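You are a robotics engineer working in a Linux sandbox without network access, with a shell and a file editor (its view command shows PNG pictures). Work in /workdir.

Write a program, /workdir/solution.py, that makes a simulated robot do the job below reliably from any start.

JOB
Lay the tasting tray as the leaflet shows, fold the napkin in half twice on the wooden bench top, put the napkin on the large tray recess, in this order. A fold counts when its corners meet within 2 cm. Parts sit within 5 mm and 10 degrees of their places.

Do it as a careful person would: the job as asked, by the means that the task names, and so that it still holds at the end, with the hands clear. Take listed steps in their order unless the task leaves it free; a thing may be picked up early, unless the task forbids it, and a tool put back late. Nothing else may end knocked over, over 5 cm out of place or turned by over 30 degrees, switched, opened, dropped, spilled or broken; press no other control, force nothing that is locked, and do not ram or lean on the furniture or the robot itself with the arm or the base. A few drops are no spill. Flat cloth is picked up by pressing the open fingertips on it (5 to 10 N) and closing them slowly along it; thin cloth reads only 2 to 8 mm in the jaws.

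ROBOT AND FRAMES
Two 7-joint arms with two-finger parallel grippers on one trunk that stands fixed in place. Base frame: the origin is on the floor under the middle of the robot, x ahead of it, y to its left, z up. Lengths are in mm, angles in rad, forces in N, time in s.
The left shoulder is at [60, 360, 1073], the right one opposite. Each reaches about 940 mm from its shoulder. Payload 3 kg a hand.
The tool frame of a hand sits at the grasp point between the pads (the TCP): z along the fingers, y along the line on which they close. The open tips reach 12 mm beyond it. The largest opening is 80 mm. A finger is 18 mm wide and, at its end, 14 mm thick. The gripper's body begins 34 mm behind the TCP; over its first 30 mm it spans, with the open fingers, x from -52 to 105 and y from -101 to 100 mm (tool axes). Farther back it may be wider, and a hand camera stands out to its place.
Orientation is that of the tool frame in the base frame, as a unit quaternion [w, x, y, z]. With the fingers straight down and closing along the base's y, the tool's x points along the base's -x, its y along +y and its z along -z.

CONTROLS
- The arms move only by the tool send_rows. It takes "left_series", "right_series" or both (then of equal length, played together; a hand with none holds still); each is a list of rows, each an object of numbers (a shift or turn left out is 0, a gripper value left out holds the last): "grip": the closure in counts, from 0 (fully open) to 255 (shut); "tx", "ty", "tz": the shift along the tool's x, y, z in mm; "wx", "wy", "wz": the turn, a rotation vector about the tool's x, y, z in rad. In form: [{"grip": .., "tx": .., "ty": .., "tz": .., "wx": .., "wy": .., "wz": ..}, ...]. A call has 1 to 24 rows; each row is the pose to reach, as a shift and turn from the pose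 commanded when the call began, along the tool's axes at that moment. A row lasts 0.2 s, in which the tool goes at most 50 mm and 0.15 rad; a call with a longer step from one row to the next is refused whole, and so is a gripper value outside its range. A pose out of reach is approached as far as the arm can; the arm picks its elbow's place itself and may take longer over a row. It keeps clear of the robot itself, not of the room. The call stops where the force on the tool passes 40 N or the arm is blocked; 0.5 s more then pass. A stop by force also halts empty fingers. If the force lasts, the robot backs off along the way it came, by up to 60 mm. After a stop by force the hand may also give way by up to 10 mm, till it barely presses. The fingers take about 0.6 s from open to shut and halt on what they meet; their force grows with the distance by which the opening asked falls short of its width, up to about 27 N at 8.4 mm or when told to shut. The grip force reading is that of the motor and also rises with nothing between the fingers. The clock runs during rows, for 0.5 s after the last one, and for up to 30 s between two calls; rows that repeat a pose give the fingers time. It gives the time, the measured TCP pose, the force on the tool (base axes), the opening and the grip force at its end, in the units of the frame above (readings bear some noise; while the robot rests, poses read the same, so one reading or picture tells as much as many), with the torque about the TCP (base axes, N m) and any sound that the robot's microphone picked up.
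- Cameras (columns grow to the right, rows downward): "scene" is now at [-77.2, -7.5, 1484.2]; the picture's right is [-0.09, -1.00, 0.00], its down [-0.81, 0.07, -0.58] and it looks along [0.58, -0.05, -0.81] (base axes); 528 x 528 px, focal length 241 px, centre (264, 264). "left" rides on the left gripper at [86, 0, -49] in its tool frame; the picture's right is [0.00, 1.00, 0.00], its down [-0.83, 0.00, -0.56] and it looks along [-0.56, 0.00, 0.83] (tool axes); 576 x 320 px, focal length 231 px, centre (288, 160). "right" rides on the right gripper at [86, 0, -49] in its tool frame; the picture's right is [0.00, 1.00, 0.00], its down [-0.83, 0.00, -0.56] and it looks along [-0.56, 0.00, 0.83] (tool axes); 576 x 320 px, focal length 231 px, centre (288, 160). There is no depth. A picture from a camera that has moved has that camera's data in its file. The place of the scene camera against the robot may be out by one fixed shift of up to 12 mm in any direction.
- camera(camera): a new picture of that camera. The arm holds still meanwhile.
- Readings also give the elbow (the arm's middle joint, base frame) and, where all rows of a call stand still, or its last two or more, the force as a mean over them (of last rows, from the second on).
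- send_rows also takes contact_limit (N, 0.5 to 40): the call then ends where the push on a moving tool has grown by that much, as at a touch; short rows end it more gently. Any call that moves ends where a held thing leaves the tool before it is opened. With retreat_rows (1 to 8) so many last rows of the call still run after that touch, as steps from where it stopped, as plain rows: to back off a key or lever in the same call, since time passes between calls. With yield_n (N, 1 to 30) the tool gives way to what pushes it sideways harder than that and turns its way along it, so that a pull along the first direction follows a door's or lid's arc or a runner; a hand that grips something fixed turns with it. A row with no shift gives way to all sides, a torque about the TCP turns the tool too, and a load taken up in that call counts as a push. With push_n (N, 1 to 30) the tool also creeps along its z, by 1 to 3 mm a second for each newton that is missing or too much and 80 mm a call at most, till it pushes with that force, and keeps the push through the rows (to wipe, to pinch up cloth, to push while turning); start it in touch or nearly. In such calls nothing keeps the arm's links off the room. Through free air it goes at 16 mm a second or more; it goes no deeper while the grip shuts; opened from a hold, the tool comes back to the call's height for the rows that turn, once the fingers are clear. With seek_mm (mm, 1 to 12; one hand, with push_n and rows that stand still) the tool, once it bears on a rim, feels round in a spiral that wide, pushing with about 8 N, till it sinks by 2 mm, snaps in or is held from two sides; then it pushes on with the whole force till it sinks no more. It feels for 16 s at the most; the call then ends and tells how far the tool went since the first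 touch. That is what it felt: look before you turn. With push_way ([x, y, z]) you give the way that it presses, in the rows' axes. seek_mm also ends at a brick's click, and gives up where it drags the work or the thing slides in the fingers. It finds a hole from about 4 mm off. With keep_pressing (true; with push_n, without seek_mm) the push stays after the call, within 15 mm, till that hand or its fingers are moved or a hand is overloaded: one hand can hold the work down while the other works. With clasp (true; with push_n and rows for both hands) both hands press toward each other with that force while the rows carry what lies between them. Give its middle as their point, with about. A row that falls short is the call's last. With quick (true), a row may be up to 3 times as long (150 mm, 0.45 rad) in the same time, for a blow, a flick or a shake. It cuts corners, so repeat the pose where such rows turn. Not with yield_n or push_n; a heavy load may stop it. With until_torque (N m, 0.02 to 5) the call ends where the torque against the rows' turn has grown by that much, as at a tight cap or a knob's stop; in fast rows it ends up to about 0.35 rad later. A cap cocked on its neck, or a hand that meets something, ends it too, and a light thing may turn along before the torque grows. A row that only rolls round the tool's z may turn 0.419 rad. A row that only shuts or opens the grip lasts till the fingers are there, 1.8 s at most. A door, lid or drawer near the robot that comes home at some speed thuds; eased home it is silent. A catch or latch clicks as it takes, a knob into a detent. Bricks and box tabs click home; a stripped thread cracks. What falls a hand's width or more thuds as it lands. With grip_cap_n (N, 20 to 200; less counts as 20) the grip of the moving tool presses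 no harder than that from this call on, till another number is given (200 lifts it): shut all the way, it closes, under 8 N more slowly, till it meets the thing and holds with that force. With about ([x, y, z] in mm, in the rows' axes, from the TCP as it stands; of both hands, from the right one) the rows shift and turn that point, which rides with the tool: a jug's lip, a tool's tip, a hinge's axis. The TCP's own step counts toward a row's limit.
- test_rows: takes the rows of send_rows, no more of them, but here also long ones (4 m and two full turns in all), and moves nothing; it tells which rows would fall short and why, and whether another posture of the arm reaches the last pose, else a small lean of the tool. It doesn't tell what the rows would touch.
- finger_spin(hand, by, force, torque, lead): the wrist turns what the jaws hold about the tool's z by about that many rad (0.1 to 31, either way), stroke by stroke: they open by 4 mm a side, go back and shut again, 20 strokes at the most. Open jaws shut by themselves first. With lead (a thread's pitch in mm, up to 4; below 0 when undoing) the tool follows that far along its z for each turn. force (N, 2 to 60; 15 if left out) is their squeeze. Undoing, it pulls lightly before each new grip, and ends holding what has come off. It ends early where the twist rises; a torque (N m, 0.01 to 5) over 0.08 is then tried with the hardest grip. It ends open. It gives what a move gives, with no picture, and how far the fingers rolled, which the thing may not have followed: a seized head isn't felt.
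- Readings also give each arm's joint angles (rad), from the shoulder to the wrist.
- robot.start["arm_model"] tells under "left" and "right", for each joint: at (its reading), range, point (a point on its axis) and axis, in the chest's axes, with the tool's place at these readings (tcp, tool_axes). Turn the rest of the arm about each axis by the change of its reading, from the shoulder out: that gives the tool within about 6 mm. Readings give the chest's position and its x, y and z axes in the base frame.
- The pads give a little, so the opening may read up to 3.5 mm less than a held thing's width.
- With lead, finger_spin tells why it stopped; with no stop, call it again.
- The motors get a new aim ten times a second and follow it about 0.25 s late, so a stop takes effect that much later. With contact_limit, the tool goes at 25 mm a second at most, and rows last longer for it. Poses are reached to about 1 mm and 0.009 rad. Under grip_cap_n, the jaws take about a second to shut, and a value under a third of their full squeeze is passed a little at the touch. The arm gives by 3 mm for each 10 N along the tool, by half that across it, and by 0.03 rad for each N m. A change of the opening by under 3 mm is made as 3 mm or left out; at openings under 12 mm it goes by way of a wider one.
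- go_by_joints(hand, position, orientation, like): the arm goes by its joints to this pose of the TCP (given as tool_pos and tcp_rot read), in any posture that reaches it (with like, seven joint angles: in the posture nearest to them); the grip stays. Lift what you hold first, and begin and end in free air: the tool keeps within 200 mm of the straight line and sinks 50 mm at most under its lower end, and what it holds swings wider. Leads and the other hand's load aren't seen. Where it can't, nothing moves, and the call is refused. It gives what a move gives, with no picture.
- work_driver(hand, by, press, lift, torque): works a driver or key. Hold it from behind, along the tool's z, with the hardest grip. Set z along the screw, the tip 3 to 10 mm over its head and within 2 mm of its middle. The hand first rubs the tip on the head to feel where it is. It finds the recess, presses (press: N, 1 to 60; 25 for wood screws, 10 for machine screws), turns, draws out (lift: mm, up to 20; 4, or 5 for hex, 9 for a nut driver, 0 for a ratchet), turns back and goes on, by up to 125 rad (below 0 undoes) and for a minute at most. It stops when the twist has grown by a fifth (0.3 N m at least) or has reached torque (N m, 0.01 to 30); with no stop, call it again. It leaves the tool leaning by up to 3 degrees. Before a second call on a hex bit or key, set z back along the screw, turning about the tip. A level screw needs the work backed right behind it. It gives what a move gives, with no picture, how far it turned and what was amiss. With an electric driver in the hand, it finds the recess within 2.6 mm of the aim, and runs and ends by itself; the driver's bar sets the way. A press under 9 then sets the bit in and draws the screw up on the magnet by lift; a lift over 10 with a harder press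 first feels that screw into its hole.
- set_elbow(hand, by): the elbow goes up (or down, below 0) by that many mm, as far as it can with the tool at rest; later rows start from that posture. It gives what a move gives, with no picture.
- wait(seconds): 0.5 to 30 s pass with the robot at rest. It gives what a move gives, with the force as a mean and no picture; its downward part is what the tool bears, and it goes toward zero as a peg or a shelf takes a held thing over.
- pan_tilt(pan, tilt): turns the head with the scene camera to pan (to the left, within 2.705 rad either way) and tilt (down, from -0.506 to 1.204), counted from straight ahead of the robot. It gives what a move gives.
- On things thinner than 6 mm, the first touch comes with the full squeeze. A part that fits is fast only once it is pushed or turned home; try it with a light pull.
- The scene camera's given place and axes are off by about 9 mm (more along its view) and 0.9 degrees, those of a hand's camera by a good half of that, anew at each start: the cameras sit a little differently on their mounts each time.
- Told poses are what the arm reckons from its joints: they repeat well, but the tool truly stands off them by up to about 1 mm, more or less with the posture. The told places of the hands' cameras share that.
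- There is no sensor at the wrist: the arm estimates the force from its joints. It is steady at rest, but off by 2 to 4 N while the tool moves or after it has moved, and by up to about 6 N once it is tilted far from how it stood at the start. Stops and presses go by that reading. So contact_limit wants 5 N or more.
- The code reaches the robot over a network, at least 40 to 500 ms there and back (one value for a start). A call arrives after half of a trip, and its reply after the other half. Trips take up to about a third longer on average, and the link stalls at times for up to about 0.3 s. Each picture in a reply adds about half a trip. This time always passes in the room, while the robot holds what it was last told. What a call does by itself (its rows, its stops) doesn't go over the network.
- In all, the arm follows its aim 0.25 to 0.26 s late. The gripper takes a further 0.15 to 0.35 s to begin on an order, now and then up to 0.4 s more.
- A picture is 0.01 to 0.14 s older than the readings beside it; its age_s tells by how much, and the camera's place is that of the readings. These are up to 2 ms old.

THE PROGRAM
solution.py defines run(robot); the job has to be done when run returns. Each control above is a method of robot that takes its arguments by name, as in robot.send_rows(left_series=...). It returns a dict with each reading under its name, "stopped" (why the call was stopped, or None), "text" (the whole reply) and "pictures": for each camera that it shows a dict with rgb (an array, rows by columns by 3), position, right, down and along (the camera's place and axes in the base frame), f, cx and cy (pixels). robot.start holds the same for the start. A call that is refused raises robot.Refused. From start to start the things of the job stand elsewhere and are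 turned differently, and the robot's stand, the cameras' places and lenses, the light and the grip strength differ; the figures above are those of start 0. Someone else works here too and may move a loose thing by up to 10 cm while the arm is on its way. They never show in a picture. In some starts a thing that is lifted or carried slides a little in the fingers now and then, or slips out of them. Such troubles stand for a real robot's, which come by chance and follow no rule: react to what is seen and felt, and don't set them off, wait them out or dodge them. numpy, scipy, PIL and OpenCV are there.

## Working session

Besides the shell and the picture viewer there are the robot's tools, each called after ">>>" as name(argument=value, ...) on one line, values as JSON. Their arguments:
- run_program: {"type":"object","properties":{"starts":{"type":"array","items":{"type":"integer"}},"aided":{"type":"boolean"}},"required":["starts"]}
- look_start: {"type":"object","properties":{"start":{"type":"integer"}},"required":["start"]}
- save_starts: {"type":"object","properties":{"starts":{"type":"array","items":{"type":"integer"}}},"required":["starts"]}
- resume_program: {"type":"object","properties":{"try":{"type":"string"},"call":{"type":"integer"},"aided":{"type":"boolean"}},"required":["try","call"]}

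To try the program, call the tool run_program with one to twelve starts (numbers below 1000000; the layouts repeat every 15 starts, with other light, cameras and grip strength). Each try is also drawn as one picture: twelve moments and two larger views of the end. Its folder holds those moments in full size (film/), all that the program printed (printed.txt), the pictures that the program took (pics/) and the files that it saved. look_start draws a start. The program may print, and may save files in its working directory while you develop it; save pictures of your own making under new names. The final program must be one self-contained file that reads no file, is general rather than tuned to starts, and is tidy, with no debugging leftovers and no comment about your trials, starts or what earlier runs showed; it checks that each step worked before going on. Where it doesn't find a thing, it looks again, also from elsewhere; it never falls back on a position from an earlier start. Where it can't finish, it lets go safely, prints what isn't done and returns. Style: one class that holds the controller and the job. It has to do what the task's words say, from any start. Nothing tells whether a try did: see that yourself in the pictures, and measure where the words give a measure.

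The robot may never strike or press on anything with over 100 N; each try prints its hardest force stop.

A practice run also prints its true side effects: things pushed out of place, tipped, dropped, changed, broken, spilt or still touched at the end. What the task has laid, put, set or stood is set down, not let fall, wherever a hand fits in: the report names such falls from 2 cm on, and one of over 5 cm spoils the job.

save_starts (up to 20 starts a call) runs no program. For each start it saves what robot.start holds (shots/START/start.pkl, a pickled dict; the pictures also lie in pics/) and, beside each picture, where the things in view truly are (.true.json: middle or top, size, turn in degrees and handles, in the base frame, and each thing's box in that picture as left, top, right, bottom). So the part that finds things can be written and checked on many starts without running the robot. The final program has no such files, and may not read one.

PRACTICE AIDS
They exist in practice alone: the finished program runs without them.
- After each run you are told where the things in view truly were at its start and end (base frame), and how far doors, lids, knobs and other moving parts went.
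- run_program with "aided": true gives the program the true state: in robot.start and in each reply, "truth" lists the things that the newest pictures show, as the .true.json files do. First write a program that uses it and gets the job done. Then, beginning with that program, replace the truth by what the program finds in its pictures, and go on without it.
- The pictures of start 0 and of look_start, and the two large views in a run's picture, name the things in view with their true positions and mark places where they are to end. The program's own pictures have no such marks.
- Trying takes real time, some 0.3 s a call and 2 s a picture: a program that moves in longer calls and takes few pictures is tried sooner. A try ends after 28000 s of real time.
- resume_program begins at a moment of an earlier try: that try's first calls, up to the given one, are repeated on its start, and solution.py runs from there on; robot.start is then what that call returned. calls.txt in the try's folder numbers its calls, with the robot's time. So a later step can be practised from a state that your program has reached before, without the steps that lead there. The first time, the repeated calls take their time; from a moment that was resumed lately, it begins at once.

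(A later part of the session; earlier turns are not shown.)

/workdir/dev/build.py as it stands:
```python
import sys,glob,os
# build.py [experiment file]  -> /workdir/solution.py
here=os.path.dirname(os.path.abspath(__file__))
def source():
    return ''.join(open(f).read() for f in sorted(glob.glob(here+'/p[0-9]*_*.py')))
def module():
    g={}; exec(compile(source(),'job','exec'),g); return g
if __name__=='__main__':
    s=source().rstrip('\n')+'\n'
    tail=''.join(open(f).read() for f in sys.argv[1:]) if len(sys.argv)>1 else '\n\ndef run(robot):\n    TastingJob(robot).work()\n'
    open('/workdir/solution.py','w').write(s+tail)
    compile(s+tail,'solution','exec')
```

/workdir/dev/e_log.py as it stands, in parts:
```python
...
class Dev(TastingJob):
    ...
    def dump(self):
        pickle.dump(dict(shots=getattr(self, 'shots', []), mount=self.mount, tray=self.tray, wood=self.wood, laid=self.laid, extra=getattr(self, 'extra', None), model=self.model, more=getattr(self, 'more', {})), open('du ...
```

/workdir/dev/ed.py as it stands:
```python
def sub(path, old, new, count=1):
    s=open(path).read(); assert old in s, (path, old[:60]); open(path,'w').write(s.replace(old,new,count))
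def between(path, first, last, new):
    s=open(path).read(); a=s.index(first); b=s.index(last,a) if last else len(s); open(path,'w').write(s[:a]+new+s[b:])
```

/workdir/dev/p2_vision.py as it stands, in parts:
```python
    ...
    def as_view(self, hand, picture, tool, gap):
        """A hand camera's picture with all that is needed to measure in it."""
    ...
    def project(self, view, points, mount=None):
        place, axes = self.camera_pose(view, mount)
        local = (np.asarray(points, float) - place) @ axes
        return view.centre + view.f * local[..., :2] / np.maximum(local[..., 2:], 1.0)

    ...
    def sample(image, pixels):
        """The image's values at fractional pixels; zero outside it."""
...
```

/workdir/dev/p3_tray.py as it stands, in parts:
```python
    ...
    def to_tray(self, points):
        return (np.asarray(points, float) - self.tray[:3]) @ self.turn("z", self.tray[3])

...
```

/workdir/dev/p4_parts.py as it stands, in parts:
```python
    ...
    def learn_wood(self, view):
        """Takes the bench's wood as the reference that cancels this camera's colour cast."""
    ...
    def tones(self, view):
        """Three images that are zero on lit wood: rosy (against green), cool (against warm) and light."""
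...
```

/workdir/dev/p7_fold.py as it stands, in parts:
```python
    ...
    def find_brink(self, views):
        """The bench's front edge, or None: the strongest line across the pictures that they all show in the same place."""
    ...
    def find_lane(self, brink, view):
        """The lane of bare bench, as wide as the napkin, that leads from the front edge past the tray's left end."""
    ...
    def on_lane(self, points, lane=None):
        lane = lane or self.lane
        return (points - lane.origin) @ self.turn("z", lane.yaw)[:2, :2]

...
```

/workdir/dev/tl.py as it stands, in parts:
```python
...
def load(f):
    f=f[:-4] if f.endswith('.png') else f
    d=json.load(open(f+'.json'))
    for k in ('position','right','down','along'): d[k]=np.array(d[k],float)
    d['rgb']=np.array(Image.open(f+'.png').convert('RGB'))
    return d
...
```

```bash
cd /workdir/dev; grep -n "def survey_bench" p*.py; grep -h -A42 "def survey_bench" p*.py; python3 - <<'E'
import glob,re,json,numpy as np
from PIL import Image
d='/workdir/runs/074_start74/pics/'
fs=sorted(glob.glob(d+'*.png'),key=lambda f:int(re.findall(r'(\d+)_',f.split('/')[-1])[0]))
sel=[f for f in fs if 300<=int(f.split('/')[-1].split('_')[0])<=360]
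print([f.split('/')[-1] for f in sel])
print(open(sel[0][:-3]+'json').read()[:500])
ims=[np.array(Image.open(f).convert('RGB')) for f in sel[:6]]
Image.fromarray(np.vstack([np.hstack(ims[k:k+2]) for k in (0,2,4)])).save('/tmp/a.png')
E
```

```text
p7_fold.py:64:    def survey_bench(self):
    def survey_bench(self):
        """Finds the bench's front edge and the free lane, once the parts have left it."""
        self.take_turn("left")
        self.set_gap("left", 80)
        for back in (0, 50):
            views = [self.look_at("left", self.over_bench(self.from_tray((x - back, 410, 0)), 0), 360, 0, pitch, (0, 10))
                     for x, pitch in ((-230, -28), (-150, -20))]
            brink = all(views) and self.find_brink(views)
            if brink:
                self.lane = self.find_lane(brink, views[1])
                return
        raise self.Trouble("the bench's front edge is not in sight")

    def survey_napkin(self, along):
        """The napkin's whole outline, seen from above with both hands out of the way."""
        self.take_turn("left")
        self.set_gap("left", 80)
        places = [self.spot(*place) for place in ((along, 0), (130, 90), (260, -150), (110, -150))]
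        outline = None
        while places:
            view = self.look_at("left", self.over_bench(places.pop(0), 0), 380, 0, -15, (0, 10, 20))
            if view is None:
                continue
            last, outline = outline, self.napkin_outline(view) or outline
            if outline and (outline.sure.mean() > 0.97 or last):
                break
            if outline:
                places.insert(0, outline.points.mean(0) + [20, 0])
        if outline is None:
            raise self.Trouble("the napkin is not in sight")
        return outline

    # ------------------------------------------------------------------ spreading the napkin

    CORNER_STANCE = (90, 30)

    def clear_of_others(self, point, yaw):
        """How far the fingers of a pinch stay from the other things on the bench."""
        return self.lane.others.query(point + np.outer([-25, 25], self.level(yaw + 90)))[0].min()

    def rim_hold(self, outline):
        """The aim for the left hand's pinch on the rim, a hand's width from one of the corners, or None if the napkin is
        out of its reach. Best is a straight edge clockwise of a sharp, square corner: the longer flap then lands on top."""
['303_right.png', '305_right.png', '307_right.png', '311_right.png', '314_right.png', '323_right.png', '325_left.png', '335_right.png', '337_right.png', '339_right.png', '341_right.png', '343_right.png', '345_right.png', '347_right.png', '349_right.png', '356_left.png', '358_left.png']
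{"position": [696.4, -338.6, 902.7], "right": [0.423, 0.9061, -0.0018], "down": [0.7902, -0.3678, 0.4903], "along": [0.4436, -0.2088, -0.8715], "f": 231.1, "cx": 288.0, "cy": 160.0, "age_s": 0.023}
```

View /tmp/a.png

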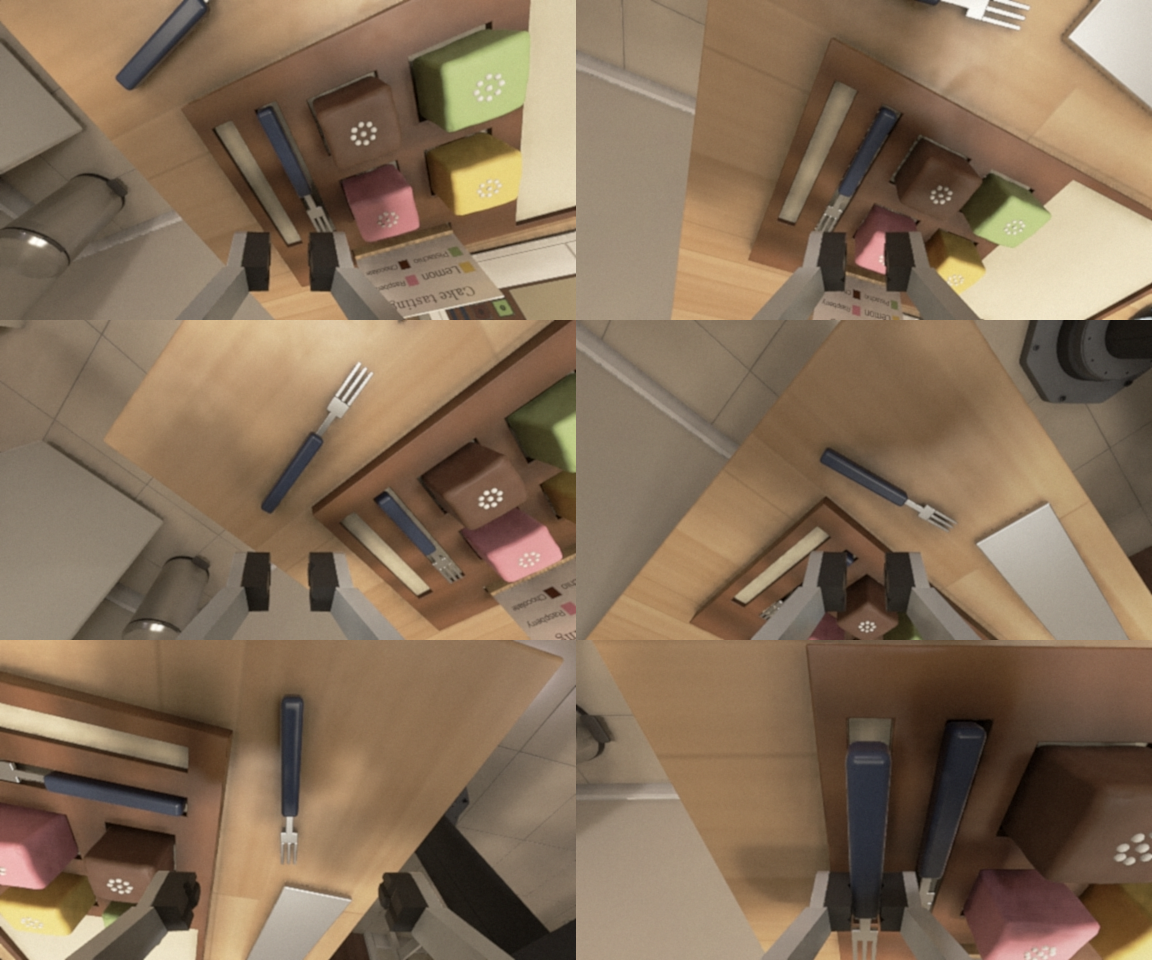

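```bash
cd /workdir/dev; sed -n 1,63p p7_fold.py; grep -n "def clear_of_fingers" -A16 p2_vision.py; cat > lane_off.py <<'E'
import build,pickle,glob,json,sys,numpy as np
from PIL import Image
from types import SimpleNamespace as N
J=build.module()['TastingJob']
start=pickle.load(open('/workdir/shots/0/start.pkl','rb'))
T={72:(814,-221,3),73:(823,-245,3),74:(822,-214,-1),75:(801,-198,0),76:(841,-161,-1),77:(805,-198,-2),78:(814,-217,-2),79:(798,-236,3),80:(815,-287,3),81:(818,-195,0),82:(794,-167,0),83:(807,-216,1)}
for s in range(60,72):
    t=[t for t in json.load(open(glob.glob('/workdir/shots/%d/**/*scene*.true.json'%(s%15),recursive=True)[0])) if t['name']=='tasting tray'] if 0 else None
    if s%15+75 in T: T[s]=T[s%15+75]
    elif s%15+60 in T: T[s]=T[s%15+60]
def view(j,f):
    p=json.load(open(f[:-3]+'json')); p['rgb']=np.array(Image.open(f).convert('RGB'))
    A=np.array([p['right'],p['down'],p['along']]).T
    C=np.array([[0,1,0],[-.83,0,-.56],[-.56,0,.83]]).T; R=A@C.T
    return j.as_view('left',p,(np.array(p['position'])-R@[86,0,-49],R),80.)
def cases():
  for s,(x,y,a) in sorted(T.items()):
    d='/workdir/runs/%s_start%d/pics/'%('074' if s>71 else '071',s)
    fs=sorted(glob.glob(d+'*_left.png'),key=lambda f:int(f.split('/')[-1].split('_')[0]))
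    j=J(N(start=start)); j.tray=np.array([x,y,748.7,a],float)
    j.learn_wood(view(j,fs[1]))
    def aim(f):
        p=json.load(open(f[:-3]+'json')); o,w=np.array(p['position']),np.array(p['along'])
        return j.to_tray(o+w*(740-o[2])/w[2])[:2] if w[2]<-.1 else np.zeros(2)
    k=[k for k in range(4,len(fs)-1) if np.linalg.norm(aim(fs[k])-(-230,410))<15 and np.linalg.norm(aim(fs[k+1])-(-150,410))<15]
    if not k: print(s,'no survey found'); continue
    yield s,j,[view(j,fs[k[0]]),view(j,fs[k[0]+1])]
if __name__=='__main__':
  for s,j,V in cases():
    b=j.find_brink(V)
    if not b: print(s,'no brink'); continue
    L=j.find_lane(b,V[1]); print(s,L.origin.round(),'%.1f'%L.yaw,'from tray',j.to_tray(np.r_[L.origin[:2],740])[1].round())
    if s==74: Image.fromarray(np.hstack([v.rgb for v in V]).astype(np.uint8)).save('/tmp/a.png')
E
timeout 100 python3 lane_off.py
```

```text
    # ------------------------------------------------------------------ the free bench

    SIDE = 311.0

    def find_brink(self, views):
        """The bench's front edge, or None: the strongest line across the pictures that they all show in the same place."""
        middle = np.round(self.from_tray((-250, 410, 0))[:2])
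        cells = self.grid(middle + [-130, -120], middle + [110, 120], 1.0, self.bench)
        steps = np.inf
        for view in views:
            pixels = self.project(view, cells)
            bands = np.median(self.sample(self.tones(view), pixels).reshape(len(cells), -1, 30, 3), 2)
            seen = ndimage.minimum_filter1d(self.sample(view.clear, pixels).reshape(len(cells), -1, 30).min(2), 13, axis=0)
            slopes = ndimage.gaussian_filter1d(bands * [3, 3, 1], 2.0, axis=0, order=1)
            steps = np.minimum(steps, np.linalg.norm(slopes, axis=-1) * (seen > 0.99))
        strength = np.median(ndimage.maximum_filter1d(steps, 9, axis=0), 1)
        if strength.max() < 0.032:
            return None
        first = max(np.argmax(strength > 0.7 * strength.max()) - 4, 0)
        points = [cells[first + row, 30 * band + 15, :2] for band, row in enumerate(np.argmax(steps[first:first + 20], 0))]
        slope = np.median([(a[0] - b[0]) / (a[1] - b[1]) for a, b in itertools.combinations(points, 2)])
        return Record(origin=np.array([np.median([x + slope * (middle[1] - y) for x, y in points]), middle[1]]),
                      yaw=-np.degrees(np.arctan(slope)))

    def find_lane(self, brink, view):
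        """The lane of bare bench, as wide as the napkin, that leads from the front edge past the tray's left end."""
        cells = self.grid(brink.origin + [12, -300], brink.origin + [400, 420], 2.0, self.bench + 2)
        pixels = self.project(view, cells)
        rosy, cool, light = np.moveaxis(self.sample(self.tones(view), pixels), -1, 0)
        napkin = ndimage.binary_opening(self.sample(self.likeness(view, "napkin"), pixels) > 0.3, iterations=3)
        napkin = ndimage.binary_dilation(ndimage.binary_fill_holes(napkin), iterations=14)
        rough = np.abs(light - ndimage.median_filter(light, 15)) > 0.2
        seen = ndimage.binary_erosion(self.sample(view.clear, pixels) > 0.99, iterations=3, border_value=1)
        taken = ((np.abs(rosy) > 0.07) | (np.abs(cool) > 0.13) | rough) & seen & ~napkin
        labels = ndimage.label(ndimage.binary_closing(taken, iterations=2))[0]
        taken &= (np.bincount(labels.ravel())[labels] > 70) & (labels > 0)
        taken |= (np.abs(self.to_tray(cells)[..., :2]) < self.TRAY_HALF).all(-1)
        along, across = self.on_lane(cells[taken][:, :2], brink).T
        across = across[along < self.SIDE]

        def crowding(shift):
            """The cloth may run over the rim of the low plate on its right, but not over the light things on its left."""
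            left, right = (self.SIDE / 2 + 12 - np.abs(across - shift)[side * (across - shift) > 0].min(initial=999)
                           for side in (1, -1))
            return 4 * max(left, 0) + max(right, 0) + 0.02 * shift

        return Record(origin=self.spot(0, min(range(-100, 140, 2), key=crowding), brink), yaw=brink.yaw,
                      others=cKDTree(cells[taken][:, :2]))

    def spot(self, along, across=0.0, lane=None):
        """A point of a lane: along it from the bench's front edge, and to the left of its middle."""
        lane = lane or self.lane
        return lane.origin + along * self.level(lane.yaw) + across * self.level(lane.yaw + 90)

    def on_lane(self, points, lane=None):
        lane = lane or self.lane
        return (points - lane.origin) @ self.turn("z", lane.yaw)[:2, :2]

    def along(self, stations, span, stances, across=0.0, skew=0.0, step=14.0):
        """Takes both hands through stations (along, height) of the lane, a span apart."""
        self.lead_pair([(self.spot(along, across), height) for along, height in stations], self.lane.yaw + skew, span,
                       stances, step)

47:    def clear_of_fingers(self, view):
48-        """A mask of the pixels that the hand's own fingers do not cover."""
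49-        mask = np.ones(view.rgb.shape[:2], np.uint8)
50-        place, rot = view.tool
51-        slack = 1.5 if self.mount[view.hand].any() else 9.0
52-        for side in (-1, 1):
53-            corners = [(x * (half + slack), side * (view.gap / 2 + y), z)
54-                       for z, half, inner, outer in ((self.TIP + slack, 9, 0, 14), (-10, 9, 0, 17), (-34, 11, 0, 28))
55-                       for x in (-1, 1) for y in (inner - slack, outer + slack)]
56-            pixels = self.project(view, place + np.array(corners) @ rot.T)
57-            cv2.fillConvexPoly(mask, cv2.convexHull(np.round(pixels).astype(np.int32)), 0)
58-        mask[:2], mask[-2:], mask[:, :2], mask[:, -2:] = 0, 0, 0, 0
59-        return mask.astype(np.float32)
60-
61-    def look_at(self, hand, target, distance, yaw=0.0, pitch=0.0, nearby=(0,)):
62-        """A picture of a point from a distance, from the first of the nearby pitches within reach, or None."""
63-        for extra in nearby:
Traceback (most recent call last):
  File "/workdir/dev/lane_off.py", line 29, in <module>
    for s,j,V in cases():
                 ~~~~~^^
  File "/workdir/dev/lane_off.py", line 20, in cases
    j=J(N(start=start)); j.tray=np.array([x,y,748.7,a],float)
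  File "job", line 31, in __init__
AttributeError: 'types.SimpleNamespace' object has no attribute 'Refused'
```

View /tmp/a.png

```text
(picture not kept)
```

```bash
cd /workdir/dev; sed -i 's/N(start=start)/N(start=start,Refused=ValueError)/' lane_off.py; timeout 100 python3 lane_off.py; cmp final_v2.py ../solution.py && echo same
```

```text
60 [558. 214.] -0.0 from tray 412.0
61 [551. 219.] 0.1 from tray 375.0
62 [552. 210.] -0.0 from tray 399.0
63 [555. 215.] 0.3 from tray 423.0
64 [554. 170.] 0.4 from tray 418.0
65 [552. 109.] -0.6 from tray 409.0
66 [552. 215.] -0.6 from tray 410.0
67 [548. 257.] 0.3 from tray 424.0
68 [547. 214.] -0.1 from tray 434.0
72 [542. 163.] -0.0 from tray 398.0
73 [549. 153.] -0.0 from tray 412.0
74 [551. 100.] -0.3 from tray 309.0
75 [548. 216.] -0.0 from tray 414.0
76 [564. 209.] -0.0 from tray 365.0
77 [539. 214.] -0.0 from tray 402.0
78 [541. 219.] -0.4 from tray 426.0
79 [550. 164.] -0.0 from tray 412.0
80 [543. 113.] -0.0 from tray 414.0
81 [548. 213.] 0.3 from tray 408.0
82 [550. 259.] -0.6 from tray 426.0
83 [548. 212.] 0.4 from tray 432.0
same
```

View /tmp/a.png

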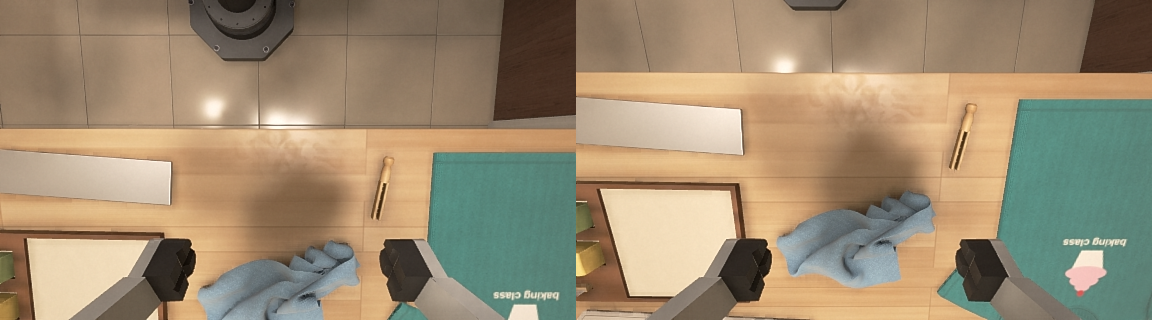

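```bash
cd /workdir/dev; cat > lane2.py <<'E'
from lane_off import *
import cv2
tiles=[]
for s,j,V in cases():
    b=j.find_brink(V); L=j.find_lane(b,V[1])
    if s in (74,72,76,81):
        P=L.others.data; px=j.project(V[1],np.c_[P,np.full(len(P),742.)]).round().astype(int)
        im=V[1].rgb.astype(np.uint8).copy(); ok=(px>=0).all(1)&(px[:,0]<576)&(px[:,1]<320); im[px[ok,1],px[ok,0]]=(255,0,0); tiles.append(im)
    P=L.others.data; t=j.to_tray(np.c_[P,np.full(len(P),742.)]); al=j.on_lane(P,b)[:,0]
    m=(P[:,1]>L.origin[1]+(64 if s==74 else 0)-110)&(P[:,1]<L.origin[1]+(64 if s==74 else 0)+150)&(al<311)&(t[:,1]>225)
    if m.any():
        T=j.sample(j.tones(V[1]),j.project(V[1],np.c_[P[m],np.full(m.sum(),742.)]))
        print(s,'in lane',m.sum(),P[m].min(0).round(),P[m].max(0).round(),np.percentile(T,[5,50,95],axis=0).round(2).T.tolist())
Image.fromarray(np.vstack([np.hstack(tiles[:2]),np.hstack(tiles[2:])])).save('/tmp/a.png')
E
timeout 100 python3 lane2.py; grep -n "lane.others" p*.py
```

```text
74 in lane 99 [567. 198.] [585. 244.] [[-0.02, -0.02, -0.01], [0.13, 0.14, 0.18], [0.15, 0.18, 0.23]]
p7_fold.py:102:        return self.lane.others.query(point + np.outer([-25, 25], self.level(yaw + 90)))[0].min()
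```

View /tmp/a.png

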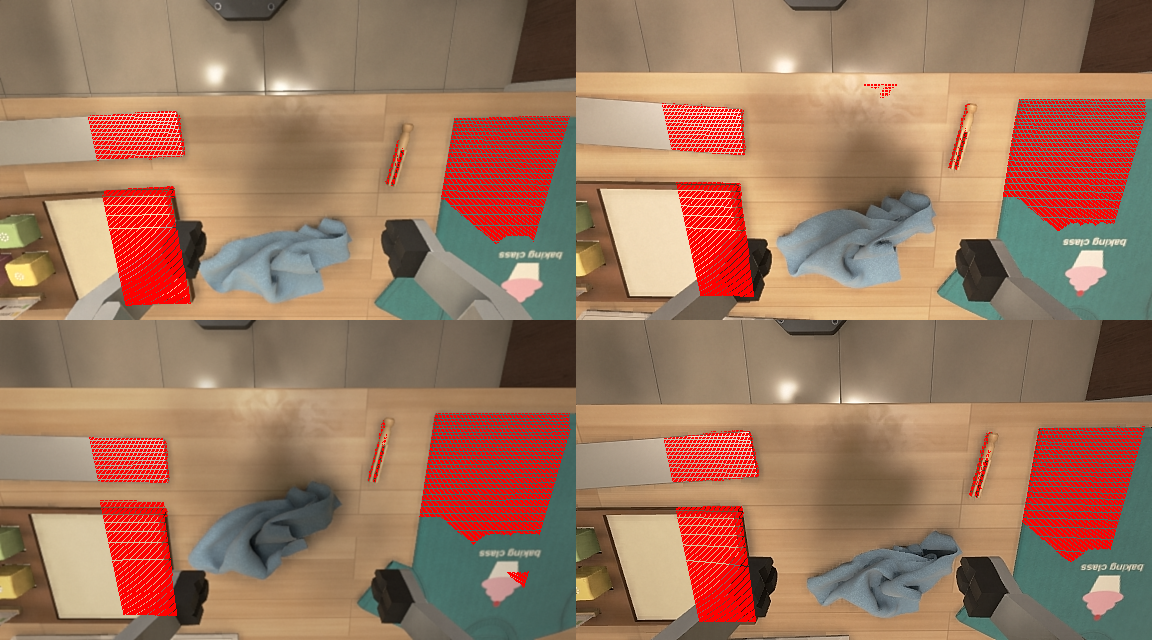

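```bash
cd /workdir/dev; cp p7_fold.py old16_p7.txt; python3 - <<'E'
from ed import sub
sub('p7_fold.py','''        taken &= (np.bincount(labels.ravel())[labels] > 70) & (labels > 0)
''','''        taken &= (np.bincount(labels.ravel())[labels] > 70) & (labels > 0)
        # A lamp's sheen on the wood is pale too, but has neither a strong colour nor an edge.
        distinct = taken & ((np.abs(rosy) > 0.07) | (np.abs(cool) > 0.22) | rough)
        taken &= np.bincount(labels.ravel(), distinct.ravel())[labels] > 15
''')
E
python3 build.py; diff final_v2.py ../solution.py; cat > lane3.py <<'E'
from lane_off import *
import lane_off, runpy, os, time
Old=runpy.run_path('final_v2.py')['TastingJob']; New=runpy.run_path('../solution.py')['TastingJob']
def cmp(name,j,V):
    b=j.find_brink(V)
    if not b: print(name,'no brink'); return
    o,n=Old.find_lane(j,b,V[1]),New.find_lane(j,b,V[1])
    same=np.array_equal(o.origin,n.origin) and np.array_equal(o.others.data,n.others.data)
    N_.append(same)
    if not same: print(name,'DIFF',o.origin.round(),n.origin.round(),o.others.n,n.others.n,flush=True)
N_=[]
for s,j,V in cases(): cmp(s,j,V)
print(len(N_),'unaided,',sum(N_),'identical',flush=True)
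t=time.time()
for f in sorted(glob.glob('/workdir/runs/0[56][37]_start*/dump.pkl')+glob.glob('/workdir/runs/072_start*/dump.pkl'),reverse=True):
    if time.time()-t>70: break
    try: D=pickle.load(open(f,'rb'))
    except Exception as e: print(f,e); continue
    S=[s for s in D['shots'] if 'survey_bench' in s['tag']]
    if len(S)<2: continue
    j=J(N(start=start,Refused=ValueError)); j.mount,j.wood,j.tray=D['mount'],D['wood'],S[-1]['tray']
    cmp(f.split('/')[-2],j,[j.as_view('left',s['pic'],s['tool'],s['gap']) for s in S[-2:]])
print(len(N_),'in all,',sum(N_),'identical')
E
timeout 150 python3 lane3.py
```

```text
1825a1826,1828
>         # A lamp's sheen on the wood is pale too, but has neither a strong colour nor an edge.
>         distinct = taken & ((np.abs(rosy) > 0.07) | (np.abs(cool) > 0.22) | rough)
>         taken &= np.bincount(labels.ravel(), distinct.ravel())[labels] > 15
74 DIFF [551. 100.] [551. 162.] 16933 16834
82 DIFF [550. 259.] [550. 259.] 15719 15630
21 unaided, 19 identical
053_start7 DIFF [551. 263.] [551. 263.] 17620 17486
60 in all, 57 identical
```

```bash
cd /workdir/dev; cat > lane4.py <<'E'
from lane_off import *
import runpy
Old=runpy.run_path('final_v2.py')['TastingJob']; New=runpy.run_path('../solution.py')['TastingJob']
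tiles=[]
def show(j,V):
    b=j.find_brink(V); o,n=Old.find_lane(j,b,V[1]),New.find_lane(j,b,V[1])
    P=o.others.data[n.others.query(o.others.data)[0]>0]; print(P.min(0).round(),P.max(0).round())
    im=V[1].rgb.astype(np.uint8).copy()
    for Q,c in ((n.others.data,(255,0,0)),(P,(0,0,255))):
        px=j.project(V[1],np.c_[Q,np.full(len(Q),742.)]).round().astype(int); ok=(px>=0).all(1)&(px[:,0]<576)&(px[:,1]<320); im[px[ok,1],px[ok,0]]=c
    tiles.append(im)
for s,j,V in cases():
    if s==82: show(j,V)
D=pickle.load(open('/workdir/runs/053_start7/dump.pkl','rb')); S=[s for s in D['shots'] if 'survey_bench' in s['tag']]
j=J(N(start=start,Refused=ValueError)); j.mount,j.wood,j.tray=D['mount'],D['wood'],S[-1]['tray']
show(j,[j.as_view('left',s['pic'],s['tool'],s['gap']) for s in S[-2:]])
Image.fromarray(np.hstack(tiles)).save('/tmp/a.png')
E
timeout 60 python3 lane4.py; cp ../solution.py final_v3.py; python3 -m py_compile ../solution.py && echo compiled; grep -c "^class " ../solution.py; grep -n -i "truth\|pickle\|open(\|debug" ../solution.py; head -22 ../solution.py; tail -3 ../solution.py
```

```text
[930. 107.] [944. 131.]
[934.  93.] [944. 139.]
compiled
1
"""Lays the tasting tray, spreads and folds the napkin, and puts it in the large recess.

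Lengths are in mm and angles in degrees, in the robot's base frame unless said otherwise.
"""
import itertools
from types import SimpleNamespace as Record

import cv2
import numpy as np
from scipy import ndimage
from scipy.optimize import least_squares
from scipy.spatial import cKDTree
from scipy.spatial.transform import Rotation


class TastingJob:
    """The controller of both arms, what the cameras find, and the steps of the job."""

    class Trouble(Exception):
        """A step did not go as planned."""

    HANDS = ("left", "right")

def run(robot):
    TastingJob(robot).work()
```

View /tmp/a.png

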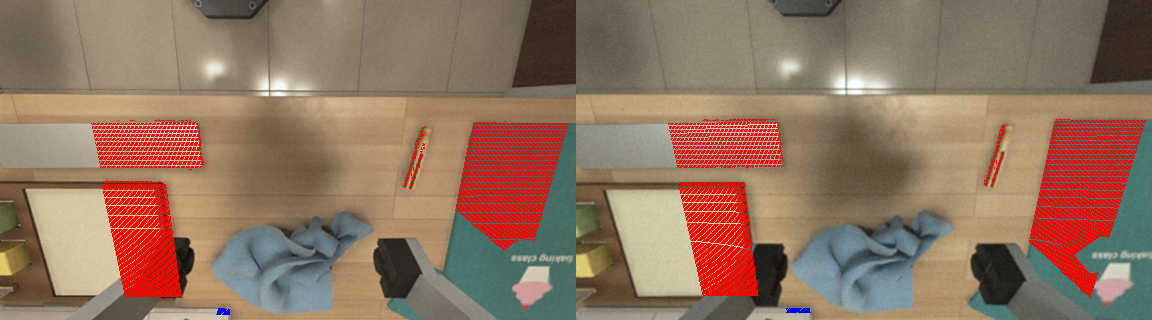

